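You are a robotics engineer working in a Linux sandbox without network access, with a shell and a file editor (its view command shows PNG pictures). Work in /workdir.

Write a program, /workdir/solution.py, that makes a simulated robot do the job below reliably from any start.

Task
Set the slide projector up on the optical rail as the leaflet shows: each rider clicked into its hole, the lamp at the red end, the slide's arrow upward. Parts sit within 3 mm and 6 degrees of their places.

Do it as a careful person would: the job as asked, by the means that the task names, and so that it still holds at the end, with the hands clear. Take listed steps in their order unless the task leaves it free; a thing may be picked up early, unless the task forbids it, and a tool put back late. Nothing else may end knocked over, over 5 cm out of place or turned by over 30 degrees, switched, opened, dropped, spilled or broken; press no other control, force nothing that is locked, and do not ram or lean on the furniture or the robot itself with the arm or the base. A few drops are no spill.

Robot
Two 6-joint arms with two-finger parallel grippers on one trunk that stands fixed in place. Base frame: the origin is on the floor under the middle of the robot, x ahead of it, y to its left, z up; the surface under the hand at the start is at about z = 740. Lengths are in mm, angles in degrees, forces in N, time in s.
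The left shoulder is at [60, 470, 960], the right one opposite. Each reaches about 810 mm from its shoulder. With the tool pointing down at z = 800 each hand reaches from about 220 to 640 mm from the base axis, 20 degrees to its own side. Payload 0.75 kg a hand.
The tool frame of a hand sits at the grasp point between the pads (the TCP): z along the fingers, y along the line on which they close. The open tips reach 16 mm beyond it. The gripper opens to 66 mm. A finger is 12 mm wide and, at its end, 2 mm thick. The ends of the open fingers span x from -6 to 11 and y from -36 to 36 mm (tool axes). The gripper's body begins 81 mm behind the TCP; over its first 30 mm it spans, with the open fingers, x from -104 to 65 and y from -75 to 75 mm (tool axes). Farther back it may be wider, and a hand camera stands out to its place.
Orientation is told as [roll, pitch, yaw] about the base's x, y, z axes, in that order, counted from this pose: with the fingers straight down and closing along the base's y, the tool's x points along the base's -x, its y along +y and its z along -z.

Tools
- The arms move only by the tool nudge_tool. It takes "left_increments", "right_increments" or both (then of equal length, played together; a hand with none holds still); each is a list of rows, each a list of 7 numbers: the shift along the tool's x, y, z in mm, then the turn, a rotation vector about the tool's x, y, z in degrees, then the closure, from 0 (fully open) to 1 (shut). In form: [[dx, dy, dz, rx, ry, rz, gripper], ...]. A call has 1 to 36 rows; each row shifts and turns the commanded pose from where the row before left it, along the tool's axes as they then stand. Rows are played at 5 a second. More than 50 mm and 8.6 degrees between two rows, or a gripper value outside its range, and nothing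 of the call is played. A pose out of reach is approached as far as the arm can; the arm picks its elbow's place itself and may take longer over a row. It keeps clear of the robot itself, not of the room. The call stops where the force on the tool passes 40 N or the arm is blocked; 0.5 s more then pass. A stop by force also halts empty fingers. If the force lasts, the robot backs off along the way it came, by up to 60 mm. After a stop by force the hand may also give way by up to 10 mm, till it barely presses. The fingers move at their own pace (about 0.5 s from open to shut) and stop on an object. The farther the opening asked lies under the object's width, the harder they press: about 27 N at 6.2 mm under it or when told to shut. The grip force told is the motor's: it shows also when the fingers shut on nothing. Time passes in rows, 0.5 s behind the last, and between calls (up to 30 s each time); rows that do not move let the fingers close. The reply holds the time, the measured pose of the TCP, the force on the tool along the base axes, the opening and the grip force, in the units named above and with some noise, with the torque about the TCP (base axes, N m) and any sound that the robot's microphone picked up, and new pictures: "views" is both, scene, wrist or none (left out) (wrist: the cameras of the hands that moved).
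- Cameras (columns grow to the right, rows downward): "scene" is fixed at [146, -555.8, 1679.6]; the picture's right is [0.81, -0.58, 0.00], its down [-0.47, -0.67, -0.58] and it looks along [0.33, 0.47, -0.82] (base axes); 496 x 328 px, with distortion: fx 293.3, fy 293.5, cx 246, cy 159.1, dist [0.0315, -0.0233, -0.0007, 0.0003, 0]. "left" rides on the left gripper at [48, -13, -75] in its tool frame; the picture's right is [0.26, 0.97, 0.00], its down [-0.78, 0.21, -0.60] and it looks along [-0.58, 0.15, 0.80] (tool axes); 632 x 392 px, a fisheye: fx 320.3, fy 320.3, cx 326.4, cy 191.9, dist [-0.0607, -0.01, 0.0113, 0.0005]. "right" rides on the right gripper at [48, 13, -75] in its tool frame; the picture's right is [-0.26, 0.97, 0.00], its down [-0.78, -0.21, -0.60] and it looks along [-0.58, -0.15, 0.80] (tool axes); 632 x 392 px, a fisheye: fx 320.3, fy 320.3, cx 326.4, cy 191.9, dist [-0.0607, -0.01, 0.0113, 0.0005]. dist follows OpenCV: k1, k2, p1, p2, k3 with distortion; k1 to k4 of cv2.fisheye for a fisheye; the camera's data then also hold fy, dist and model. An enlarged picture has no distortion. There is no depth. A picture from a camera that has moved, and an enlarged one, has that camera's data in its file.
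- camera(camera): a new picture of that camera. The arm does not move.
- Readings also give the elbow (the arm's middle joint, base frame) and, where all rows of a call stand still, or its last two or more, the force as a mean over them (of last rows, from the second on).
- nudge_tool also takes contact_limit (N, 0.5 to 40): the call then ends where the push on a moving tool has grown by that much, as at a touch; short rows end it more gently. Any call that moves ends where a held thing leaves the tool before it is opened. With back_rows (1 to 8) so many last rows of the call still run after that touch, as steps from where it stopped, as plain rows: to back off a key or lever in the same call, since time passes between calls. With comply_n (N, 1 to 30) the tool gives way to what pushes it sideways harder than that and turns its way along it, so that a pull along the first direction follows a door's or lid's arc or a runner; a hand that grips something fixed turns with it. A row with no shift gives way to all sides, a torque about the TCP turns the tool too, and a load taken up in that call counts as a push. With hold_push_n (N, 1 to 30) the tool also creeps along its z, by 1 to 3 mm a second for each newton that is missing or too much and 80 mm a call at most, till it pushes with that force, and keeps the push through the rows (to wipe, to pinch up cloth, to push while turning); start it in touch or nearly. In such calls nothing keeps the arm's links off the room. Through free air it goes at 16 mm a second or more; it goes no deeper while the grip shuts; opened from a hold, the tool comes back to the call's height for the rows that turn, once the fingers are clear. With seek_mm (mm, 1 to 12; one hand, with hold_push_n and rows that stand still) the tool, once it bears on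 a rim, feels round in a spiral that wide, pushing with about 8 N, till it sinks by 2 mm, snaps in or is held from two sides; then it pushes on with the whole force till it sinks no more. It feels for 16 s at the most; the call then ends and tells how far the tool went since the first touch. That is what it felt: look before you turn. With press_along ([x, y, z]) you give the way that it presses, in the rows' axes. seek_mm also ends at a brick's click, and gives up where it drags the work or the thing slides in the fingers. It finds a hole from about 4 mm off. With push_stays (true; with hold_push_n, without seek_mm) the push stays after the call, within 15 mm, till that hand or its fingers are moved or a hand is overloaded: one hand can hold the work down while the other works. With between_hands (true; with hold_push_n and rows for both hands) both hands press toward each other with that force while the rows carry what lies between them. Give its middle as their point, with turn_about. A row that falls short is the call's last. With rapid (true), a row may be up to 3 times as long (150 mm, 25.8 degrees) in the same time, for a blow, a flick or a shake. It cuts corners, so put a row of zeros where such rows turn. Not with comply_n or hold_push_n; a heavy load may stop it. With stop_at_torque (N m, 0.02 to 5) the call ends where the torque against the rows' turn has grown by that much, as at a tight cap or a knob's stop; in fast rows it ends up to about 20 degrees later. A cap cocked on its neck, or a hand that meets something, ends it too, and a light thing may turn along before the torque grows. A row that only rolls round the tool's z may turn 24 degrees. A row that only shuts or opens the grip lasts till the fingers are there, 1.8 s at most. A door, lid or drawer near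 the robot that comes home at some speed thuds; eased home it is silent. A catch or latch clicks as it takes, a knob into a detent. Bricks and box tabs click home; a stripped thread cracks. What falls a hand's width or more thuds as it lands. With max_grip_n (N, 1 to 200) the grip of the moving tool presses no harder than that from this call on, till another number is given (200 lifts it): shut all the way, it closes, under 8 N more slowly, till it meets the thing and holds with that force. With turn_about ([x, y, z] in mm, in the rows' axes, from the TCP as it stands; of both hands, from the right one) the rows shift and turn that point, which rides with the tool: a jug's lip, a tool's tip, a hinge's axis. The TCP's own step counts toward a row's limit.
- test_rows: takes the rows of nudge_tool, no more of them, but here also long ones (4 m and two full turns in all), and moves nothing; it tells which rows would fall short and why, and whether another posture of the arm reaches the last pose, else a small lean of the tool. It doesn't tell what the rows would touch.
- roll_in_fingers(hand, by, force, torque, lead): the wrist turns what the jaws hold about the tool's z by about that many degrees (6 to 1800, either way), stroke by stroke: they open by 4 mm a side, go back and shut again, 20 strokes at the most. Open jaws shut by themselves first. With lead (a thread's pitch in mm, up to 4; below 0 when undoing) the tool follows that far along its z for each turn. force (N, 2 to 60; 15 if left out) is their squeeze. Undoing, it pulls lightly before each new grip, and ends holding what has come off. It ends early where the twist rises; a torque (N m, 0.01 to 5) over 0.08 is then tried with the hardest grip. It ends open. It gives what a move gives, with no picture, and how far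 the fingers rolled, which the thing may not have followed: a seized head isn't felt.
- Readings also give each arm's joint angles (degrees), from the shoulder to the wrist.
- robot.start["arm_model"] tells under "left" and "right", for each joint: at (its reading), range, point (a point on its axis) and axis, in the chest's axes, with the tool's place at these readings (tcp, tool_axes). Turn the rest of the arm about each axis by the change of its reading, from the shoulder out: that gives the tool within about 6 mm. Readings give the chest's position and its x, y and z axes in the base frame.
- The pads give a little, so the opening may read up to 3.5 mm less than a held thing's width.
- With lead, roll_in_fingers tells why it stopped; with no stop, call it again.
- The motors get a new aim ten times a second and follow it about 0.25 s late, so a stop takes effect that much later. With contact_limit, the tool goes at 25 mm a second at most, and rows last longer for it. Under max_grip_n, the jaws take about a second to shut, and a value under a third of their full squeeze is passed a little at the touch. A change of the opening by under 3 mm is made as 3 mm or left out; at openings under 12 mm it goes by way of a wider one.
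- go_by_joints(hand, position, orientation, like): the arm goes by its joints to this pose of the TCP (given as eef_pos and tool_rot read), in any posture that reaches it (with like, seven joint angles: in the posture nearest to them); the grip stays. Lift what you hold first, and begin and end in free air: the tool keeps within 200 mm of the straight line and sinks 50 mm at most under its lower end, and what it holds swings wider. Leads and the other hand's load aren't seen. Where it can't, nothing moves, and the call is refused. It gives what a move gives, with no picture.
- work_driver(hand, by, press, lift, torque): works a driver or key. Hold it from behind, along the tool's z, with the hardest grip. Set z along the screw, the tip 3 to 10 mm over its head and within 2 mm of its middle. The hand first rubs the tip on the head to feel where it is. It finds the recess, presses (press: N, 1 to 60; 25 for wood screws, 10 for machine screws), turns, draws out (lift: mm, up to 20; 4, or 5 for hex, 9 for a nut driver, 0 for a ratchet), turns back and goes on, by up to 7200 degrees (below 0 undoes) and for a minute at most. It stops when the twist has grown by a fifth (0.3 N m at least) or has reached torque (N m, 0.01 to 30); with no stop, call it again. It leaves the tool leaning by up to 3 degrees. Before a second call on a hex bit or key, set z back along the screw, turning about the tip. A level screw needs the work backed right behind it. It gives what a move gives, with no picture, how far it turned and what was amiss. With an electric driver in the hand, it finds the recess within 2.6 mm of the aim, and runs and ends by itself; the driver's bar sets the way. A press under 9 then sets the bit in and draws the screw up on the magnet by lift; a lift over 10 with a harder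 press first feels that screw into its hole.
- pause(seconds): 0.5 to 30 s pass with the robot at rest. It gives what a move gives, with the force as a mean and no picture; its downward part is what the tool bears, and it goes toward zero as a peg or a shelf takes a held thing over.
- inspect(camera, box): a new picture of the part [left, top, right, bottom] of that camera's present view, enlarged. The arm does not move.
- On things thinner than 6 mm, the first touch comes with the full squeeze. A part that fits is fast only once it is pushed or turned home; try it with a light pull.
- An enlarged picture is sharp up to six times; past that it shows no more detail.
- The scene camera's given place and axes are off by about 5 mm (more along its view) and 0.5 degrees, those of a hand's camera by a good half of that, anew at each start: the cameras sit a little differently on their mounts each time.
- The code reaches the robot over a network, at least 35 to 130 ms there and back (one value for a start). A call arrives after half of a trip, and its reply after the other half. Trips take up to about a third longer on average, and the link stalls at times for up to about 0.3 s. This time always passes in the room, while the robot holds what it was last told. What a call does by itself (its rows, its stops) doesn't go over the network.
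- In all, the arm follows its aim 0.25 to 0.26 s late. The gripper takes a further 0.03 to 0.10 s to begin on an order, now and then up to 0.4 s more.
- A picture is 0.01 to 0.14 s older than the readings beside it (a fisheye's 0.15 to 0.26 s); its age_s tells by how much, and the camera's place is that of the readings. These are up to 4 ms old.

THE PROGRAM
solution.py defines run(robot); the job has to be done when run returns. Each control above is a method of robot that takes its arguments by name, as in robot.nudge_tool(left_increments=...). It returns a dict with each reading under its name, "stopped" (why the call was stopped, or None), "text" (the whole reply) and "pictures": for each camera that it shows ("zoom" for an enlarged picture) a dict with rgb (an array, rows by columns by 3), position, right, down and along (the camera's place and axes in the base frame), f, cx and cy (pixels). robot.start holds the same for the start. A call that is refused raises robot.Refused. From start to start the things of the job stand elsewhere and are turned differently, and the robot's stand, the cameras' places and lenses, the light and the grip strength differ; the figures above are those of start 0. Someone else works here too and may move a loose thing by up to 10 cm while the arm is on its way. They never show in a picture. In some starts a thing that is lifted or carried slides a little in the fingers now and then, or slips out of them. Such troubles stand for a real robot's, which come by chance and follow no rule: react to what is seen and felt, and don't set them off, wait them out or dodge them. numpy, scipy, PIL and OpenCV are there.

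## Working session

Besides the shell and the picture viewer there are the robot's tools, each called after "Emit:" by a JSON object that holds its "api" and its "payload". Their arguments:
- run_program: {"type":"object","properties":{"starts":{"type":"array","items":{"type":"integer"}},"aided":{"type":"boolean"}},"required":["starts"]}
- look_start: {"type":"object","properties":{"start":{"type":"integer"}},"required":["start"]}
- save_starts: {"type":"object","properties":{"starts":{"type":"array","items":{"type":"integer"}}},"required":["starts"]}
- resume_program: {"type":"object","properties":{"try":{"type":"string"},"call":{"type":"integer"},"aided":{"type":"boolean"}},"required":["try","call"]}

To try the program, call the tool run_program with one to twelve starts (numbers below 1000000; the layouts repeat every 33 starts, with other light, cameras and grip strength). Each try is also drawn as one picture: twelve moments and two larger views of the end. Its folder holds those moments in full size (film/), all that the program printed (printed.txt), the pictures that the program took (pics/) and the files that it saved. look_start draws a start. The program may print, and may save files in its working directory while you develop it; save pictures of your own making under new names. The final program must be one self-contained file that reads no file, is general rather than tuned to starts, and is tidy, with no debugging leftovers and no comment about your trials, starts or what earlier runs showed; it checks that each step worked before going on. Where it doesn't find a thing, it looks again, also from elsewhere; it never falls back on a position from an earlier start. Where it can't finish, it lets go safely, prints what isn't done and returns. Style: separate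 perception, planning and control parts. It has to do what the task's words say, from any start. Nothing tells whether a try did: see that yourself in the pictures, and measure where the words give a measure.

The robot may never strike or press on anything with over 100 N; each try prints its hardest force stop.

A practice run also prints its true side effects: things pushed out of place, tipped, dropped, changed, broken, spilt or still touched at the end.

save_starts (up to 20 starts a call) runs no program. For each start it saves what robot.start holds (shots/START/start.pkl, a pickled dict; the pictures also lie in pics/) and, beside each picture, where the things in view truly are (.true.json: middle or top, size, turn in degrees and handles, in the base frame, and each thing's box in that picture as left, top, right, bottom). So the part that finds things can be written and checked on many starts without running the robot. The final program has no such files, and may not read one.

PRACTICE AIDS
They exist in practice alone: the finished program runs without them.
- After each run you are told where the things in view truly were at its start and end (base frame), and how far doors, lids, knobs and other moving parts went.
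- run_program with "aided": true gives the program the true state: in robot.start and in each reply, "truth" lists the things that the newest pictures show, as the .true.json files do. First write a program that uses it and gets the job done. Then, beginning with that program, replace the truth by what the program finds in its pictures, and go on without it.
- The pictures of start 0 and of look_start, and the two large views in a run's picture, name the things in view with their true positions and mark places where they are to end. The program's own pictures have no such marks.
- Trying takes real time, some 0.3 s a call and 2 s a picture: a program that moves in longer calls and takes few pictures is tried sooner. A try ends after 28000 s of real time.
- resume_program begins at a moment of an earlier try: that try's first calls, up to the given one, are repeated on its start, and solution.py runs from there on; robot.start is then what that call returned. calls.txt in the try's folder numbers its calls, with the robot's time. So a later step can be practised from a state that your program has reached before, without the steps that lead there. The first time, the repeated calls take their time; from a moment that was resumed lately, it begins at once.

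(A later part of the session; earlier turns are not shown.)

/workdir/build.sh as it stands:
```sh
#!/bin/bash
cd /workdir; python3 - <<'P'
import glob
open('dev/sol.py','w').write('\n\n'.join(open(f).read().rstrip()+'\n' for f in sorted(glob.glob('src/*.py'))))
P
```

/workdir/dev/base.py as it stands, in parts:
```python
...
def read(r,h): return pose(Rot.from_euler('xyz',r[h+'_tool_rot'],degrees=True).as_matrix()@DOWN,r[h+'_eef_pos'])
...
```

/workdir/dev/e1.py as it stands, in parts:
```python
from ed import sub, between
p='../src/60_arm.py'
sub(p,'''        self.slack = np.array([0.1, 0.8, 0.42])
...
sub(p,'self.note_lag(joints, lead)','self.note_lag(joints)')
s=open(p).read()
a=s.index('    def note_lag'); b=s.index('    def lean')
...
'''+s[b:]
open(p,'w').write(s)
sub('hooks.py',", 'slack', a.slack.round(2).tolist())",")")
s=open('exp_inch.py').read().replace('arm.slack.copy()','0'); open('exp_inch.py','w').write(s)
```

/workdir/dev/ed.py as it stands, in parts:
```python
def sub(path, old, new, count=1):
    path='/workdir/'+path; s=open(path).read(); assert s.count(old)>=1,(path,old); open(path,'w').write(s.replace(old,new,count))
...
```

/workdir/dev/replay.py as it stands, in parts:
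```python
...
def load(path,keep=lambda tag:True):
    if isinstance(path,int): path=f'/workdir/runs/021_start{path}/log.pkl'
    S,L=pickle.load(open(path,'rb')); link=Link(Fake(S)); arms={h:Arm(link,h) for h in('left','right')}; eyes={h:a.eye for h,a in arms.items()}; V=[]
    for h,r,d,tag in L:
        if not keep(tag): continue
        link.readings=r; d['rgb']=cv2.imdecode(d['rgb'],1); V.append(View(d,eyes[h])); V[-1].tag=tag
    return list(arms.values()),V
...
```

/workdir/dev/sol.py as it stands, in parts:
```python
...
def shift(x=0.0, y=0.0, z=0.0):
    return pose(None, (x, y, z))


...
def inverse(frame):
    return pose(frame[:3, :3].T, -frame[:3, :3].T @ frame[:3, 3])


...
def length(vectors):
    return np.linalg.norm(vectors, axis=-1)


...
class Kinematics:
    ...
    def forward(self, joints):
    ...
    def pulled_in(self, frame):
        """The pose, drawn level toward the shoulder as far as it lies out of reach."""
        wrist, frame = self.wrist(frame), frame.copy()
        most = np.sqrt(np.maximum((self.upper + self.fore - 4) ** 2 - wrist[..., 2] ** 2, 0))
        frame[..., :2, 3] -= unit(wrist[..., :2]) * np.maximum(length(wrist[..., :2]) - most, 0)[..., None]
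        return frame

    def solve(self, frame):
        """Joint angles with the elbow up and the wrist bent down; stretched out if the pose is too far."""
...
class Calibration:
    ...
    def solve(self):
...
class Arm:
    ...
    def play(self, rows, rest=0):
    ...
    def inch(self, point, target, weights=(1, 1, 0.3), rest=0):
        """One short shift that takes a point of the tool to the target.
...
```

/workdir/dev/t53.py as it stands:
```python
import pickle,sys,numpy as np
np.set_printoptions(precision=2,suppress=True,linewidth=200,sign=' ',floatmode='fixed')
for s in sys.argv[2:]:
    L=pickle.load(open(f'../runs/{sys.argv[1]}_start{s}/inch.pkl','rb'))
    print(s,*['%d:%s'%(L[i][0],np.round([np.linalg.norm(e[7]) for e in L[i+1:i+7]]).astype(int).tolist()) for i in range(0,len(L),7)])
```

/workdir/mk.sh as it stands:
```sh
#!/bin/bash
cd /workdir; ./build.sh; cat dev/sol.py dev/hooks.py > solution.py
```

```bash
cd /workdir/dev; python3 t53.py 032 246 | tr ' ' '\n' | tail -30 | tr '\n' ' '; echo; python3 - <<'EOF'
import pickle,numpy as np
np.set_printoptions(precision=2,suppress=True,linewidth=200)
L=pickle.load(open('../runs/032_start246/inch.pkl','rb'))
for e in L[-8:]: print(e[:3],e[3],e[4],e[7])
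EOF
tail -12 ../runs/032_start246/calls.txt | cut -c1-250; cat ../src/05_kin.py; sed -n 1,140p ../src/80_hand.py; tail -60 ../src/90_job.py
```

```text
47:[9, 5, 1, 2, 1, 2] 41:[19, 6, 21, 8, 24, 10] 41:[8, 10, 23, 8, 12, 12] 41:[10, 27, 10, 10, 7, 7] 41:[3, 7, 4, 16, 8, 9] 
(41, 2, 0) [ 42.18  57.06  38.14   9.93  80.68 -82.63] [ 42.    57.22  39.45   9.89  80.44 -82.66] [2.61 3.1  5.55]
(41, 3, 40) [ 41.62  52.82  37.5    9.88  85.61 -82.41] [ 41.4   54.83  38.08   9.91  85.63 -82.52] [-1.24 -3.16 -0.63]
(41, 3, 27) [ 42.    54.16  39.38   9.92  82.37 -82.59] [ 41.76  55.    39.57   9.86  82.57 -82.64] [1.32 0.55 2.87]
(41, 3, 14) [ 42.26  55.74  38.3    9.91  81.83 -82.42] [ 42.13  55.87  39.58   9.91  81.97 -82.63] [-0.    1.64  6.77]
(41, 3, 5) [ 42.29  55.02  42.04  10.    78.85 -82.91] [ 42.12  56.36  42.32   9.93  79.06 -83.  ] [-0.56 -1.38 -3.67]
(41, 3, 0) [ 42.44  58.18  34.48   9.86  83.16 -82.  ] [ 42.12  57.93  36.79   9.94  82.27 -82.52] [ 5.57  3.58 14.15]
(41, 3, 0) [ 42.56  54.78  42.15   9.97  78.94 -82.63] [ 42.38  56.99  42.7    9.96  78.9  -82.72] [-4.08 -1.96 -7.15]
(41, 3, 0) [ 42.37  57.82  36.67   9.91  81.37 -82.39] [ 42.39  57.57  38.88   9.88  80.58 -82.74] [2.69 4.17 6.95]
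124 133.0 s nudge_tool
125 134.6 s nudge_tool
126 135.9 s nudge_tool
127 136.9 s nudge_tool
128 137.7 s nudge_tool
129 138.5 s nudge_tool
130 139.3 s nudge_tool
131 140.1 s nudge_tool
132 140.9 s nudge_tool
133 142.7 s nudge_tool
134 144.1 s nudge_tool
135 145.2 s nudge_tool
class Kinematics:
    """One arm's links. All methods take single poses or stacks of them."""

    LIMITS = np.array([[-170, -100, 15, -165, 14, -168], [170, 68, 174, 165, 120, 168]], float)
    COMFORT = np.array([[-170, -100, 55, -90, 32, -150], [170, 68, 135, 90, 120, 150]], float)
    TOLERANCE = np.array([1, 1, 22, 60, 14, 15], float)

    def __init__(self, model, chest):
        points = np.array(model["point"]) + chest
        self.shoulder = points[1]
        self.sense = np.sign(model["axis"][0][2])
        self.upper = length(points[3] - points[1])
        self.fore = length(points[5] - points[3])
        self.hand = length(np.add(model["tcp"], chest) - points[5])
        outward = turn(EZ * self.sense * model["at"][0])[:, 0]
        upper = points[3] - points[1]
        self.crank = heading((upper[2], upper @ outward)) - model["at"][1]

    @staticmethod
    def _turns(axes, *angles):
        angles = np.stack(angles, -1)
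        matrices = Rotation.from_euler(axes, angles.reshape(-1, len(axes)), degrees=True).as_matrix()
        return matrices.reshape(*angles.shape[:-1], 3, 3)

    def forward(self, joints):
        q = np.moveaxis(np.asarray(joints, float), -1, 0)
        upper = self._turns("ZY", self.sense * q[0], q[1] + self.crank)
        fore = self._turns("ZY", self.sense * q[0], q[1] + q[2])
        frame = np.tile(np.eye(4), (*q.shape[1:], 1, 1))
        frame[..., :3, :3] = fore @ self._turns("ZYZ", self.sense * q[3], q[4], self.sense * q[5])
        frame[..., :3, 3] = (self.shoulder + self.upper * upper[..., 2] + self.fore * fore[..., 2]
                             + self.hand * frame[..., :3, 2])
        return frame

    def jacobian(self, joints, point=(0, 0, 0)):
        """How a point of the tool shifts and turns (base axes) for a degree of each joint."""
        here, *probes = self.forward(joints + 0.01 * np.vstack([np.zeros(6), np.eye(6)]))
        return 100 * np.array([[*(apply(probe, point) - apply(here, point)), *turn_of(probe @ inverse(here))]
                               for probe in probes]).T

    def wrist(self, frame):
        """The wrist's place, counted from the shoulder."""
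        return frame[..., :3, 3] - self.hand * frame[..., :3, 2] - self.shoulder

    def pulled_in(self, frame):
        """The pose, drawn level toward the shoulder as far as it lies out of reach."""
        wrist, frame = self.wrist(frame), frame.copy()
        most = np.sqrt(np.maximum((self.upper + self.fore - 4) ** 2 - wrist[..., 2] ** 2, 0))
        frame[..., :2, 3] -= unit(wrist[..., :2]) * np.maximum(length(wrist[..., :2]) - most, 0)[..., None]
        return frame

    def solve(self, frame):
        """Joint angles with the elbow up and the wrist bent down; stretched out if the pose is too far."""
        wrist = self.wrist(frame)
        a, b, c = self.upper, self.fore, length(wrist)
        swivel = np.degrees(np.arctan2(wrist[..., 1], wrist[..., 0]))
        rise, bend = np.degrees(np.arccos(np.clip(
            [(a * a + c * c - b * b) / (2 * a * c), (c * c - a * a - b * b) / (2 * a * b)], -1, 1)))
        lean = angle_between(wrist, EZ) - rise
        rest = np.swapaxes(self._turns("ZY", swivel, lean + bend), -1, -2) @ frame[..., :3, :3]
        twist, nod, roll = np.degrees([np.arctan2(rest[..., 1, 2], rest[..., 0, 2]),
                                       np.arccos(np.clip(rest[..., 2, 2], -1, 1)),
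                                       np.arctan2(rest[..., 2, 1], -rest[..., 2, 0])])
        return np.stack([self.sense * swivel, lean - self.crank, bend + self.crank,
                         self.sense * twist, nod, self.sense * roll], -1)

    def strain(self, frame):
        """0 for a comfortable pose, growing near the arm's limits, infinite beyond them."""
        q = self.solve(frame)
        cost = np.square((q - np.clip(q, *self.COMFORT)) / self.TOLERANCE).sum(-1)
        return np.where(((q >= self.LIMITS[0]) & (q <= self.LIMITS[1])).all(-1), cost, np.inf)
class Handler:
    """Picks parts up and puts them down, steering by the camera of the same hand."""

    def __init__(self, mover):
        self.mover, self.scene = mover, mover.scene

    def sight(self, arm, part, *spreads):
        """Measures a part's pose from close by, trying each spread in turn."""
        scene = self.scene
        view = arm.eye.glance() if part is scene.rail else arm.eye.study(part.corners, 15)
        others = scene.neighbours(part.middle, part) + part.stands
        for deviations in spreads:
            fit = view.match(part.kind.shape, part.frame, deviations, others)
            if fit.support > LIKELY if part is scene.rail else belief(view, part.kind, fit, others) > PLAUSIBLE:
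                frame = heed_arrow(view, part.kind, fit.frame)
                step, part.frame = step_between(part.frame, frame), frame
                if length(step[:3]) > 18 or length(step[3:]) > 10:
                    raise Trouble(f"the {part.kind.name} has shifted")
                return
        scene.lose(part)
        raise Trouble(f"the {part.kind.name} is not where it was")

    def grip(self, hold):
        """Goes to a part and closes the fingers on it."""
        arm, part = hold.arm, hold.part
        part.setbacks[arm, hold.pinch] += 1
        self.mover.move(arm, part.frame @ hold.grasp @ shift(z=-STAND_OFF - 10), opening_for(hold.width))
        self.sight(arm, part, [6, 6, 6, 2, 2, 2.5], [14, 14, 14, 8, 8, 8])
        arm.travel([part.frame @ hold.grasp @ shift(z=-STAND_OFF + 5)], 12, rest=1)
        tight = opening_for(hold.width) - hold.width < 12
        if tight:
            self.sight(arm, part, [1.5, 1.5, 1.5, 1, 1, 1])
        for back in (30, 22, 14, 7, 0, 0, 0) if tight else (27, 14, 5, 0, 0, 0):
            target = apply(part.frame @ hold.grasp, PAD - back * EZ)
            arm.inch(PAD, target, (1, 1, 0.7))
            if back == 0 and (length(apply(arm.pose, PAD) - target) < 2 or arm.touches):
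                break
        hold.grasp = inverse(part.frame) @ arm.pose
        arm.set_fingers(0)
        if not -4 < arm.opening - hold.width < 2.5 or arm.opening < 1.2:
            self.release(arm, hold.width)
            raise Trouble(f"the fingers did not close right on the {part.kind.name}")
        part.setbacks[arm, hold.pinch] -= 1

    def pick(self, hold):
        arm, part = hold.arm, hold.part
        self.grip(hold)
        self.scene.empty_stands += part.stands
        rise = part.kind.entry + 8 if part.seat else 26
        self.mover.hold, part.seat = hold, None
        self.shift_load(apply(arm.pose, self.tip), np.linspace(0, rise, 4)[1:], rest=1)
        self.weigh_up(arm.eye.study(self.load_corners(), 8))

    @property
    def tip(self):
        """The middle of the held part's foot, in the tool frame."""
        hold = self.mover.hold
        return (inverse(hold.grasp) @ hold.foot)[:3, 3]

    def height_over(self, point):
        return apply(self.mover.hold.arm.pose, self.tip)[2] - point[2]

    def load_corners(self):
        hold = self.mover.hold
        hold.part.frame = hold.arm.pose @ inverse(hold.grasp)
        return hold.part.corners

    def shift_load(self, base, heights, rest=0):
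        """Takes the held part's foot to these heights over a point, one after the other."""
        for index, height in enumerate(heights, 1):
            self.mover.hold.arm.inch(self.tip, base + height * EZ, rest=rest * (index == len(heights)))

    def has_load(self):
        hold = self.mover.hold
        return hold is not None and hold.arm.opening > max(hold.width - 5, 1.2)

    def weigh_up(self, view):
        """Measures how the held part sits in the fingers."""
        hold = self.mover.hold
        arm, part, others = hold.arm, hold.part, self.scene.neighbours(hold.part.middle, hold.part)
        expected, pads = arm.pose @ inverse(hold.grasp), arm.pose @ shift(*PAD)
        score, frame = find_load(view, part.kind, expected, pads, hold.width, others)
        if score < PLAUSIBLE or not self.has_load():
            raise Trouble(f"the {part.kind.name} does not sit in the fingers as it should")
        part.frame, hold.grasp = frame, inverse(frame) @ arm.pose

    def release(self, arm, width):
        self.mover.hold = None
        arm.set_fingers(opening_for(width))
        self.back_off(arm)

    @staticmethod
    def back_off(arm):
        arm.travel([arm.links.pulled_in(arm.pose @ shift(z=-back)) for back in (15, 30, STAND_OFF + 10)], 16, rest=1)

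    def set_down(self, frame):
        hold = self.mover.hold
        self.mover.move(hold.arm, shift(z=30) @ frame @ hold.grasp)
        self.weigh_up(hold.arm.eye.study(self.load_corners(), 8))
        hold.arm.travel([shift(z=18) @ frame @ hold.grasp], 12)
        self.lower(apply(frame, hold.part.kind.shape.corners)[..., 2].min())

    def lower(self, floor):
        """Lets the held part straight down to this height and lets go of it."""
        hold = self.mover.hold
        drop = self.load_corners()[:, 2].min() - floor
        base = apply(hold.arm.pose, self.tip) - drop * EZ
        for height in (min(drop, 10), 3, -2, -2, -2):
            self.shift_load(base, [height])
            if hold.arm.touches or self.height_over(base) < 0.5:
                break
        self.load_corners()
        self.release(hold.arm, hold.width)

    def haul(self, hold, frames):
        """Carries the rail along these poses, just clear of the table."""
        arm, rail = hold.arm, hold.part
        planned = rail.frame
        self.grip(hold)
        grasps = [blend(inverse(planned) @ arm.pose, hold.grasp, share) for share in np.linspace(0, 1, len(frames))]
        try:
            arm.travel([shift(z=15) @ frame @ grasp for frame, grasp in zip(frames, grasps)], 14)
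            for height in (6, -1):
                if not arm.touches:
                    arm.inch(PAD, np.r_[apply(arm.pose, PAD)[:2], apply(frames[-1] @ hold.grasp, PAD)[2] + height])
            arm.lean(0, PAD)
        finally:
            self.scene.place_rail(arm.pose @ inverse(hold.grasp))
            self.scene.lose(rail)
            self.release(arm, hold.width)


class Fitter(Handler):
    """Seats parts on the rail."""

    PROBES = 6

    def find_seat(self, view, seat, part, expected=None):
        """Measures a seat's pose with a part over it.

            if scene.occupant(seat).presses >= self.PRESSES:
                return True
            self.put_away()
            self.fitter.press(plan_press(scene, scene.occupant(seat), self.arms))
            return False

        def goals_of(part):
            return [stop for stop in seat_stops(scene, part)
                    if stop.seat is seat and seat.accepts(part.kind, stop.twist)]

        parts = sorted((part for part in scene.parts if part.kind is seat.kind and not part.lost
                        and not (part.seat and scene.is_filled(part.seat))),
                       key=lambda part: part.middle @ scene.rail.frame[:3, 0])
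        arms = [nearest_arm(self.arms, part.middle) for part in parts]
        handiest = [part for part, arm in zip(parts, arms) if arm is arms[0] or self.mover.hold]
        return not parts or not (self.carry(handiest, goals_of) or self.carry(parts, goals_of)
                                 or self.make_room(parts[0], goals_of(parts[0])))

    def check(self):
        self.put_away()
        self.scout.audit()
        for part in self.scene.parts:
            part.sought, part.presses = False, min(part.presses, self.PRESSES - 1)
        return True

    def withdraw(self):
        """Lays down what is held and parks both arms."""
        for _ in range(3):
            try:
                if self.scene.ground:
                    self.clear_hands(keep_load=False)
                for arm in self.mover.away:
                    self.mover.park(arm)
                return
            except Trouble as trouble:
                print(f"Trying again: {trouble}.")

    def undone(self):
        return [seat.name for seat in self.scene.seats if not self.scene.is_done(seat)]

    def build(self):
        """Tells whether a last look bore out what is known of the scene."""
        if not self.persist(self.survey):
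            return False
        self.persist(self.bring_rail)
        for _ in range(self.ROUNDS):
            for seat in self.scene.seats:
                self.persist(self.fill, seat)
            if self.persist(self.check) and not self.undone():
                return True
        return False


def run(robot):
    builder, done = Builder(robot), False
    try:
        done = builder.build()
    finally:
        builder.withdraw()
        print("The projector is set up." if done else "Not done: " + ", ".join(builder.undone() or ["the last check"]))
```

```bash
cd /workdir/dev; sed -i "s#p='../src/60_arm.py'#p='src/60_arm.py'#; s#s=open(p).read()#s=open('../'+p).read()#; s#open(p,'w').write(s)#open('../'+p,'w').write(s)#; s#sub('hooks.py'#sub('dev/hooks.py'#" e1.py; cat >> e1.py <<'EOF'
sub(p,'''        move = min(attempts, key=lambda entry: entry[0])[1]
        aimed = self.links.forward(self.aim)
        count = int(length(move) // 14) + 1
        self.aim = self.links.solve(shift(*move) @ aimed)
        self.play([[*(move @ aimed[:3, :3] / count).tolist(), 0.0, 0.0, 0.0, self.closure]] * count, rest)
''','''        before = self.links.forward(self.aim)
        after = self.links.pulled_in(shift(*min(attempts, key=lambda entry: entry[0])[1]) @ before)
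        step = (inverse(before) @ after)[:3, 3]
        count = int(length(step) // 14) + 1
        self.aim = self.links.solve(after)
        self.play([[*(step / count).tolist(), 0.0, 0.0, 0.0, self.closure]] * count, rest)
''')
EOF
python3 e1.py && cd .. && ./build.sh && cat dev/sol.py dev/exp_inch.py > solution.py && python3 dev/flake.py && diff src/60_arm.py tmp/src_030/60_arm.py; sed -n 1,140p src/90_job.py
```

```text
unused ['_']
unknown attrs ['Refused', 'accumulate', 'as_matrix', 'as_rotvec', 'sliding_window_view', 'stride_tricks']
unused local stop_costs {'row'}
long lines [] lines 2516
40a41
>         self.slack = np.array([0.1, 0.8, 0.42])
74,76d74
<     def stretch(self, joints):
<         return length(self.links.wrist(self.links.forward(joints))[:2])
< 
79,83c77,78
<         return np.array([0, 0.6 - self.stretch(joints) / 278, -0.4, 0, 0, 0])
< 
<     def slack(self, joints):
<         """By how much the aim has to lead each of the three big joints to overcome its friction."""
<         return np.array([0.1, max(self.stretch(joints) / 600, 0.55), 0.46])
---
>         reach = length(self.links.wrist(self.links.forward(joints))[:2])
>         return np.array([0, 0.6 - reach / 278, -0.4, 0, 0, 0])
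123c118
<             lead = np.r_[np.clip((end - start)[:3] / 0.3, -1, 1) * self.slack(end), 0, 0, 0]
---
>             lead = np.r_[np.clip((end - start)[:3] / 0.3, -1, 1) * self.slack, 0, 0, 0]
135c130
<         lead, slack = (self.aim - joints - self.sag)[:3], self.slack(joints)
---
>         lead = (self.aim - joints - self.sag)[:3]
142c137
<             missing = wanted + to_point[:, :3] @ (abs(ways) * (ways * slack - lead))
---
>             missing = wanted + to_point[:, :3] @ (abs(ways) * (ways * self.slack - lead))
145c140
<             swallowed = np.clip(lead + change[:3], -slack, slack) - lead
---
>             swallowed = np.clip(lead + change[:3], -self.slack, self.slack) - lead
151,164c146,161
<         before = self.links.forward(self.aim)
<         after = self.links.pulled_in(shift(*min(attempts, key=lambda entry: entry[0])[1]) @ before)
<         step = (inverse(before) @ after)[:3, 3]
<         count = int(length(step) // 14) + 1
<         self.aim = self.links.solve(after)
<         self.play([[*(step / count).tolist(), 0.0, 0.0, 0.0, self.closure]] * count, rest)
<         self.note_lag(joints)
< 
<     def note_lag(self, joints_before):
<         """Updates the sag: a big joint that has just followed its aim stands at the end of its slack."""
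<         joints = self.joints
<         lead, slack = (self.aim - joints - self.sag)[:3], self.slack(joints)
<         followed = np.sign(lead) * (joints - joints_before)[:3] > [0.06, 0.1, 0.15]
<         self.sag[:3] += 0.5 * (lead - np.where(followed, np.sign(lead) * slack, np.clip(lead, -slack, slack)))
---
>         move = min(attempts, key=lambda entry: entry[0])[1]
>         aimed = self.links.forward(self.aim)
>         count = int(length(move) // 14) + 1
>         self.aim = self.links.solve(shift(*move) @ aimed)
>         self.play([[*(move @ aimed[:3, :3] / count).tolist(), 0.0, 0.0, 0.0, self.closure]] * count, rest)
>         self.note_lag(joints, lead)
> 
>     def note_lag(self, joints_before, lead_before=None):
>         """Works out where in its slack each big joint stands, and learns the slack when a joint turns round."""
>         gap, moved = (self.aim - self.joints)[:3], (self.joints - joints_before)[:3]
>         ways = np.sign(moved) * (abs(moved) > [0.06, 0.1, 0.15])
>         lead = gap - self.sag[:3]
>         if lead_before is not None:
>             surplus = np.where(ways != 0, ways * lead - self.slack, np.maximum(abs(lead) - self.slack, 0))
>             self.slack = np.clip(self.slack + 0.15 * np.clip(surplus, -0.4, 0.4) * (lead * lead_before < 0), 0.03, 1.3)
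>         self.sag[:3] = gap - np.where(ways != 0, ways * self.slack, np.clip(lead, -self.slack, self.slack))
# =============================================================================
# The job
# =============================================================================

class Builder:
    """Works through the leaflet, and gets out of trouble where a step fails."""

    TRIES, PRESSES, ROUNDS, PATIENCE = 9, 4, 4, 45

    def __init__(self, robot):
        link = Link(robot)
        self.arms = [Arm(link, "left"), Arm(link, "right")]
        self.scene = Scene()
        self.mover = Mover(self.arms, self.scene)
        self.scout, self.fitter = Scout(self.mover), Fitter(self.mover)
        self.troubles, self.patience = 0, self.PATIENCE

    def persist(self, step, *arguments):
        """Repeats a step till it says that nothing is left to do, and tells whether it did."""
        for _ in range(min(self.TRIES, self.patience)):
            try:
                self.recover()
                finished = step(*arguments)
                self.troubles = 0
                if finished:
                    return True
            except (Trouble, ValueError, cv2.error) as trouble:
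                print(f"Trying again: {trouble}.")
                self.troubles += 1
                self.patience -= 1
        return False

    def recover(self):
        """Gets the hands clear after trouble, and looks for what is lost."""
        scene = self.scene
        if scene.ground is None:
            return
        if self.troubles:
            self.clear_hands(keep_load=self.troubles < 3)
        if scene.rail.lost:
            self.scout.audit()
        for part in scene.parts:
            if part.lost and not part.sought:
                self.put_away()
                self.scout.search_for(part)

    def clear_hands(self, keep_load):
        """Takes empty hands away from what they may touch, and notes a load that has fallen."""
        mover, fitter, hold = self.mover, self.fitter, self.mover.hold
        if hold:
            hold.arm.play([], rest=4)
            fitter.load_corners()
            if not fitter.has_load():
                mover.hold = None
                self.scene.lose(hold.part)
            elif not keep_load:
                hold.part.setbacks[hold.arm, hold.pinch] += 1
                self.put_away()
        for arm in mover.away if mover.hold is None else ():
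            if Obstacles(self.scene).cost(arm.pose[None], arm.opening)[0] > 0:
                fitter.release(arm, arm.opening - 8)

    def put_away(self):
        """Lays down what is held, as it is held, on the nearest free spot."""
        hold, scene = self.mover.hold, self.scene
        if hold is None:
            return
        self.fitter.load_corners()
        part, shape = hold.part, hold.part.kind.shape
        spot = min((apply(stop.frame, shape.middle) for stop in table_stops(scene, part, [hold.arm] * 2)),
                   key=lambda spot: length(spot - part.middle), default=part.middle)
        floor, shoulder = scene.floors(spot)[0], hold.arm.links.shoulder
        attitude = turn(EZ * (heading(spot - shoulder) - heading(part.middle - shoulder))) @ part.frame[:3, :3]
        self.mover.move(hold.arm, lay(shape, attitude, spot, floor + 30) @ hold.grasp)
        self.fitter.lower(floor)
        scene.lose(part)

    def carry(self, parts, goals_of):
        """Takes the handiest of these parts one leg toward its goals. Tells whether there was a way."""
        scene, fitter = self.scene, self.fitter
        if self.mover.hold and self.mover.hold.part not in parts:
            self.put_away()
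            return True
        if self.mover.hold is None:
            leg = min((plan_carry(scene, part, self.arms, goals_of(part)) for part in parts), key=lambda leg: leg.cost)
            if leg.cost > HARDEST:
                return False
            fitter.pick(leg.hold)
        hold = self.mover.hold
        leg = plan_carry(scene, hold.part, self.arms, goals_of(hold.part), hold)
        if leg.cost > HARDEST:
            hold.part.setbacks[hold.arm, hold.pinch] += 1
            self.put_away()
            raise Trouble(f"the {hold.part.kind.name} could not be brought to its place as it was held")
        if leg.stop.seat:
            fitter.insert(leg.stop)
        else:
            fitter.set_down(leg.stop.frame)
        return True

    def move_aside(self, parts, area):
        """Takes one of these parts out of an area, if it can be with the same side up."""
        def goals_of(part):
            stops = table_stops(self.scene, part, self.arms, area)
            return [stop for stop in stops if stop.frame[2, :3] @ part.frame[2, :3] > 0.6] or stops

        return self.carry(parts, goals_of)

    def make_room(self, part, goals):
        blocker = find_blocker(self.scene, part, self.arms, goals)
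        return blocker is not None and self.move_aside([blocker], length(GROUND.places - part.middle[:2]) < 220)

    def survey(self):
        for arm in self.arms:
            arm.anchor()
        self.scout.survey()
        return True

    def bring_rail(self):
        move = RailPlanner(self.scene, self.arms).next_move()
        if move is None:
            return True
        hold, frames, blockers = move
        if not blockers and self.mover.hold is None:
            self.fitter.haul(hold, frames)
            return False
        swept = np.any([length(GROUND.places - frame[:2, 3]) < 170 for frame in frames], axis=0)
        return not self.move_aside(blockers, swept)

    def fill(self, seat):
        scene = self.scene
        if scene.is_done(seat) or not scene.is_ready(seat):
            return True
        if scene.is_filled(seat):
            if scene.occupant(seat).presses >= self.PRESSES:
                return True
            self.put_away()
            self.fitter.press(plan_press(scene, scene.occupant(seat), self.arms))
            return False
```

Emit:
{"api": "run_program", "payload": {"starts": [246,147,188,237], "aided": true}}

```text
start 246: the program ran to its end; ended at 177 s after 165 calls; force stops 0; side effects: none; picture: runs/033_start246/film.png
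truly, at the start (base frame, mm): optical rail middle [534.0, 7.0, 757.0], turned -171.0 degrees; green lamp house middle [508.0, 471.0, 795.0], turned -82.0 degrees; black mount holder middle [636.0, 305.0, 787.0], turned -93.0 degrees; black mount holder middle [640.0, 380.0, 787.0], turned -93.0 degrees; black mount holder middle [693.0, -264.0, 787.0], turned -92.0 degrees; white screen middle [673.0, -418.0, 805.0], turned -92.0 degrees; yellow filter middle [644.0, 460.0, 774.0], turned -93.0 degrees; blue condenser lens middle [498.0, -413.0, 774.0], turned -92.0 degrees; orange arrow slide middle [501.0, -333.0, 774.0], turned -92.0 degrees; red projection lens middle [651.0, -337.0, 774.0], turned -92.0 degrees; grey rider middle [394.0, 176.0, 759.0], turned 81.0 degrees; grey rider middle [471.0, 320.0, 768.0], turned -171.0 degrees; grey rider middle [373.0, 366.0, 763.0], turned 80.0 degrees; grey rider middle [484.0, -202.0, 763.0], turned 36.0 degrees; grey rider middle [613.0, -266.0, 768.0], turned 31.0 degrees; left optics parts board middle [540.0, 385.0, 753.0], turned -93.0 degrees
truly, at the end (base frame, mm): optical rail middle [534.0, 7.0, 757.0], turned -171.0 degrees; green lamp house middle [508.0, 471.0, 795.0], turned -82.0 degrees; black mount holder middle [636.0, 305.0, 787.0], turned -93.0 degrees; black mount holder middle [640.0, 380.0, 787.0], turned -93.0 degrees; black mount holder middle [693.0, -264.0, 787.0], turned -92.0 degrees; white screen middle [673.0, -418.0, 805.0], turned -92.0 degrees; yellow filter middle [644.0, 460.0, 774.0], turned -93.0 degrees; blue condenser lens middle [498.0, -413.0, 774.0], turned -92.0 degrees; orange arrow slide middle [501.0, -333.0, 774.0], turned -92.0 degrees; red projection lens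 middle [651.0, -337.0, 774.0], turned -92.0 degrees; grey rider middle [394.0, 176.0, 759.0], turned 81.0 degrees; grey rider middle [471.0, 320.0, 768.0], turned -171.0 degrees; grey rider middle [373.0, 366.0, 763.0], turned 80.0 degrees; grey rider middle [484.0, -202.0, 763.0], turned 36.0 degrees; grey rider middle [613.0, -266.0, 768.0], turned 31.0 degrees; left optics parts board middle [540.0, 385.0, 753.0], turned -93.0 degrees

start 147: the program ran to its end; ended at 169 s after 165 calls; force stops 0; side effects: none; picture: runs/033_start147/film.png
truly, at the start (base frame, mm): optical rail middle [534.0, 7.0, 757.0], turned -171.0 degrees; green lamp house middle [508.0, 471.0, 795.0], turned -82.0 degrees; black mount holder middle [636.0, 305.0, 787.0], turned -93.0 degrees; black mount holder middle [640.0, 380.0, 787.0], turned -93.0 degrees; black mount holder middle [693.0, -264.0, 787.0], turned -92.0 degrees; white screen middle [673.0, -418.0, 805.0], turned -92.0 degrees; yellow filter middle [644.0, 460.0, 774.0], turned -93.0 degrees; blue condenser lens middle [498.0, -413.0, 774.0], turned -92.0 degrees; orange arrow slide middle [501.0, -333.0, 774.0], turned -92.0 degrees; red projection lens middle [651.0, -337.0, 774.0], turned -92.0 degrees; grey rider middle [394.0, 176.0, 759.0], turned 81.0 degrees; grey rider middle [471.0, 320.0, 768.0], turned -171.0 degrees; grey rider middle [373.0, 366.0, 763.0], turned 80.0 degrees; grey rider middle [484.0, -202.0, 763.0], turned 36.0 degrees; grey rider middle [613.0, -266.0, 768.0], turned 31.0 degrees; left optics parts board middle [540.0, 385.0, 753.0], turned -93.0 degrees
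truly, at the end (base frame, mm): optical rail middle [534.0, 7.0, 757.0], turned -171.0 degrees; green lamp house middle [508.0, 471.0, 795.0], turned -82.0 degrees; black mount holder middle [636.0, 305.0, 787.0], turned -93.0 degrees; black mount holder middle [640.0, 380.0, 787.0], turned -93.0 degrees; black mount holder middle [693.0, -264.0, 787.0], turned -92.0 degrees; white screen middle [673.0, -418.0, 805.0], turned -92.0 degrees; yellow filter middle [644.0, 460.0, 774.0], turned -93.0 degrees; blue condenser lens middle [498.0, -413.0, 774.0], turned -92.0 degrees; orange arrow slide middle [501.0, -333.0, 774.0], turned -92.0 degrees; red projection lens middle [651.0, -337.0, 774.0], turned -92.0 degrees; grey rider middle [394.0, 176.0, 759.0], turned 81.0 degrees; grey rider middle [471.0, 320.0, 768.0], turned -171.0 degrees; grey rider middle [373.0, 366.0, 763.0], turned 80.0 degrees; grey rider middle [484.0, -202.0, 763.0], turned 36.0 degrees; grey rider middle [613.0, -266.0, 768.0], turned 31.0 degrees; left optics parts board middle [540.0, 385.0, 753.0], turned -93.0 degrees

start 188: the program ran to its end; ended at 180 s after 165 calls; force stops 0; side effects: none; picture: runs/033_start188/film.png
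truly, at the start (base frame, mm): optical rail middle [539.0, 40.0, 757.0], turned -132.0 degrees; green lamp house middle [768.0, 321.0, 767.0], turned -161.0 degrees; black mount holder middle [640.0, 274.0, 787.0], turned -93.0 degrees; black mount holder middle [645.0, 349.0, 787.0], turned -93.0 degrees; black mount holder middle [653.0, -227.0, 787.0], turned -90.0 degrees; white screen middle [638.0, -382.0, 805.0], turned -90.0 degrees; yellow filter middle [650.0, 428.0, 774.0], turned -93.0 degrees; blue condenser lens middle [463.0, -382.0, 774.0], turned -90.0 degrees; orange arrow slide middle [463.0, -302.0, 774.0], turned -90.0 degrees; red projection lens middle [613.0, -302.0, 774.0], turned -90.0 degrees; grey rider middle [364.0, 346.0, 759.0], turned -6.0 degrees; grey rider middle [475.0, 278.0, 768.0], turned 61.0 degrees; grey rider middle [390.0, 439.0, 765.0], turned 112.0 degrees; grey rider middle [435.0, -156.0, 763.0], turned -108.0 degrees; grey rider middle [565.0, -219.0, 768.0], turned 39.0 degrees; left optics parts board middle [545.0, 355.0, 753.0], turned -93.0 degrees
truly, at the end (base frame, mm): optical rail middle [539.0, 40.0, 757.0], turned -132.0 degrees; green lamp house middle [768.0, 321.0, 767.0], turned -161.0 degrees; black mount holder middle [640.0, 274.0, 787.0], turned -93.0 degrees; black mount holder middle [645.0, 349.0, 787.0], turned -93.0 degrees; black mount holder middle [653.0, -227.0, 787.0], turned -90.0 degrees; white screen middle [638.0, -382.0, 805.0], turned -90.0 degrees; yellow filter middle [650.0, 428.0, 774.0], turned -93.0 degrees; blue condenser lens middle [463.0, -382.0, 774.0], turned -90.0 degrees; orange arrow slide middle [463.0, -302.0, 774.0], turned -90.0 degrees; red projection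 lens middle [613.0, -302.0, 774.0], turned -90.0 degrees; grey rider middle [364.0, 346.0, 759.0], turned -6.0 degrees; grey rider middle [475.0, 278.0, 768.0], turned 61.0 degrees; grey rider middle [390.0, 439.0, 765.0], turned 112.0 degrees; grey rider middle [435.0, -156.0, 763.0], turned -108.0 degrees; grey rider middle [565.0, -219.0, 768.0], turned 39.0 degrees; left optics parts board middle [545.0, 355.0, 753.0], turned -93.0 degrees

start 237: the program ran to its end; ended at 189 s after 165 calls; force stops 0; side effects: none; picture: runs/033_start237/film.png
truly, at the start (base frame, mm): optical rail middle [551.0, -36.0, 757.0], turned -100.0 degrees; green lamp house middle [474.0, 403.0, 795.0], turned -150.0 degrees; black mount holder middle [579.0, 216.0, 787.0], turned -93.0 degrees; black mount holder middle [582.0, 291.0, 787.0], turned -93.0 degrees; black mount holder middle [600.0, -291.0, 787.0], turned -92.0 degrees; white screen middle [580.0, -446.0, 805.0], turned -92.0 degrees; yellow filter middle [586.0, 371.0, 774.0], turned -93.0 degrees; blue condenser lens middle [406.0, -441.0, 774.0], turned -92.0 degrees; orange arrow slide middle [408.0, -361.0, 774.0], turned -92.0 degrees; red projection lens middle [558.0, -365.0, 774.0], turned -92.0 degrees; grey rider middle [323.0, 197.0, 765.0], turned 85.0 degrees; grey rider middle [509.0, 240.0, 768.0], turned 19.0 degrees; grey rider middle [423.0, 293.0, 768.0], turned 3.0 degrees; grey rider middle [403.0, -189.0, 759.0], turned -16.0 degrees; grey rider middle [521.0, -292.0, 768.0], turned -74.0 degrees; left optics parts board middle [483.0, 295.0, 753.0], turned -93.0 degrees
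truly, at the end (base frame, mm): optical rail middle [551.0, -36.0, 757.0], turned -100.0 degrees; green lamp house middle [474.0, 403.0, 795.0], turned -150.0 degrees; black mount holder middle [579.0, 216.0, 787.0], turned -93.0 degrees; black mount holder middle [582.0, 291.0, 787.0], turned -93.0 degrees; black mount holder middle [600.0, -291.0, 787.0], turned -92.0 degrees; white screen middle [580.0, -446.0, 805.0], turned -92.0 degrees; yellow filter middle [586.0, 371.0, 774.0], turned -93.0 degrees; blue condenser lens middle [406.0, -441.0, 774.0], turned -92.0 degrees; orange arrow slide middle [408.0, -361.0, 774.0], turned -92.0 degrees; red projection lens middle [558.0, -365.0, 774.0], turned -92.0 degrees; grey rider middle [323.0, 197.0, 765.0], turned 85.0 degrees; grey rider middle [509.0, 240.0, 768.0], turned 19.0 degrees; grey rider middle [423.0, 293.0, 768.0], turned 3.0 degrees; grey rider middle [403.0, -189.0, 759.0], turned -16.0 degrees; grey rider middle [521.0, -292.0, 768.0], turned -74.0 degrees; right optics parts board middle [498.0, -364.0, 753.0], turned -92.0 degrees
```

```bash
cd /workdir; cp dev/sol.py solution.py; cd dev; python3 t53.py 033 246 147; python3 - <<'EOF'
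import pickle,numpy as np
np.set_printoptions(precision=1,suppress=True,linewidth=200)
for s in (246,147,188,237):
  for r in ('031','032','033'):
    L=pickle.load(open(f'../runs/{r}_start{s}/inch.pkl','rb'))
    print(s,r,*['q%d rms %.1f fin %.1f max %2.0f |'%(q,np.sqrt(np.mean([e[7]@e[7] for e in L if e[0]==q and e[2]<40]or[0])),np.sqrt(np.mean([e[7]@e[7] for e in L if e[0]==q and e[2]==0]or[0])),max([np.linalg.norm(e[7]) for e in L if e[0]==q]or[0])) for q in (70,55,47,41,37)])
EOF
```

```text
246 70:[1, 1, 1, 1, 1, 1] 70:[2, 2, 2, 1, 1, 2] 70:[2, 1, 1, 1, 2, 2] 70:[2, 1, 2, 0, 1, 2] 55:[1, 1, 1, 1, 1, 1] 55:[2, 2, 2, 4, 2, 2] 55:[2, 3, 1, 3, 2, 1] 55:[1, 2, 2, 1, 2, 0] 47:[4, 1, 2, 3, 2, 1] 47:[4, 1, 1, 1, 1, 1] 47:[1, 1, 3, 0, 1, 5] 47:[1, 1, 1, 2, 1, 1] 41:[4, 1, 3, 2, 2, 3] 41:[3, 3, 2, 1, 1, 2] 41:[5, 2, 1, 1, 1, 1] 41:[3, 3, 1, 1, 1, 1] 37:[2, 2, 1, 1, 1, 1] 37:[2, 0, 1, 1, 1, 3] 37:[3, 2, 3, 1, 0, 0] 37:[3, 7, 4, 2, 1, 1]
147 70:[2, 1, 1, 1, 1, 2] 70:[2, 1, 2, 1, 2, 2] 70:[2, 1, 1, 1, 1, 2] 70:[1, 1, 1, 0, 0, 1] 55:[1, 3, 0, 1, 3, 2] 55:[2, 1, 2, 0, 1, 1] 55:[1, 1, 2, 3, 2, 1] 55:[1, 1, 2, 1, 1, 0] 47:[1, 2, 1, 2, 2, 4] 47:[1, 1, 1, 2, 2, 1] 47:[2, 2, 1, 2, 1, 1] 47:[3, 1, 2, 3, 4, 3] 41:[4, 3, 3, 2, 1, 1] 41:[4, 3, 3, 1, 4, 2] 41:[3, 1, 4, 2, 6, 1] 41:[3, 1, 1, 2, 1, 2] 37:[3, 4, 2, 1, 1, 1] 37:[1, 1, 0, 2, 0, 0] 37:[4, 2, 1, 2, 4, 2] 37:[7, 3, 4, 3, 4, 6]
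246 031 q70 rms 1.6 fin 1.5 max  3 | q55 rms 6.9 fin 8.1 max 16 | q47 rms 13.6 fin 11.6 max 24 | q41 rms 6.8 fin 8.2 max 17 | q37 rms 12.5 fin 14.1 max 26 |
246 032 q70 rms 1.6 fin 1.3 max  3 | q55 rms 2.5 fin 3.1 max  8 | q47 rms 4.2 fin 2.1 max 10 | q41 rms 13.3 fin 11.8 max 27 | q37 rms 0.0 fin 0.0 max  0 |
246 033 q70 rms 1.4 fin 1.3 max  3 | q55 rms 1.8 fin 2.0 max  4 | q47 rms 2.1 fin 2.1 max  5 | q41 rms 2.2 fin 1.4 max  6 | q37 rms 2.3 fin 1.3 max 11 |
147 031 q70 rms 1.3 fin 1.4 max  3 | q55 rms 2.8 fin 3.0 max  5 | q47 rms 8.9 fin 8.0 max 23 | q41 rms 8.1 fin 9.5 max 24 | q37 rms 11.0 fin 12.4 max 24 |
147 032 q70 rms 1.3 fin 0.8 max  3 | q55 rms 2.3 fin 2.1 max  5 | q47 rms 2.1 fin 2.6 max  5 | q41 rms 7.8 fin 9.4 max 22 | q37 rms 11.5 fin 12.0 max 21 |
147 033 q70 rms 1.4 fin 1.3 max  3 | q55 rms 1.6 fin 1.6 max  3 | q47 rms 2.0 fin 2.4 max  4 | q41 rms 2.7 fin 2.5 max  6 | q37 rms 3.0 fin 2.7 max  7 |
188 031 q70 rms 1.4 fin 1.2 max  3 | q55 rms 2.2 fin 2.4 max  5 | q47 rms 2.5 fin 2.2 max  5 | q41 rms 2.5 fin 2.2 max  8 | q37 rms 2.2 fin 1.9 max  4 |
188 032 q70 rms 1.4 fin 1.4 max  4 | q55 rms 1.9 fin 2.1 max  4 | q47 rms 2.6 fin 1.7 max  8 | q41 rms 3.1 fin 2.6 max 10 | q37 rms 2.6 fin 1.4 max  6 |
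188 033 q70 rms 1.7 fin 1.4 max  3 | q55 rms 1.4 fin 1.4 max  2 | q47 rms 2.1 fin 1.7 max  4 | q41 rms 2.3 fin 1.9 max  9 | q37 rms 3.3 fin 2.9 max  7 |
237 031 q70 rms 1.6 fin 1.4 max  3 | q55 rms 1.7 fin 1.5 max  3 | q47 rms 3.6 fin 4.6 max 14 | q41 rms 2.3 fin 2.7 max  8 | q37 rms 2.8 fin 1.6 max  6 |
237 032 q70 rms 1.4 fin 1.2 max  4 | q55 rms 2.6 fin 3.2 max  8 | q47 rms 3.3 fin 3.3 max 10 | q41 rms 2.1 fin 1.7 max  5 | q37 rms 3.3 fin 1.8 max 10 |
237 033 q70 rms 1.3 fin 1.4 max  3 | q55 rms 2.0 fin 1.8 max  4 | q47 rms 1.8 fin 1.4 max  5 | q41 rms 2.1 fin 1.8 max  5 | q37 rms 2.0 fin 1.2 max  6 |
```

```bash
cd /workdir; ./mk.sh; cp -r src tmp/src_034; python3 -c "import ast;ast.parse(open('solution.py').read())"
```

```text
(no output)
```

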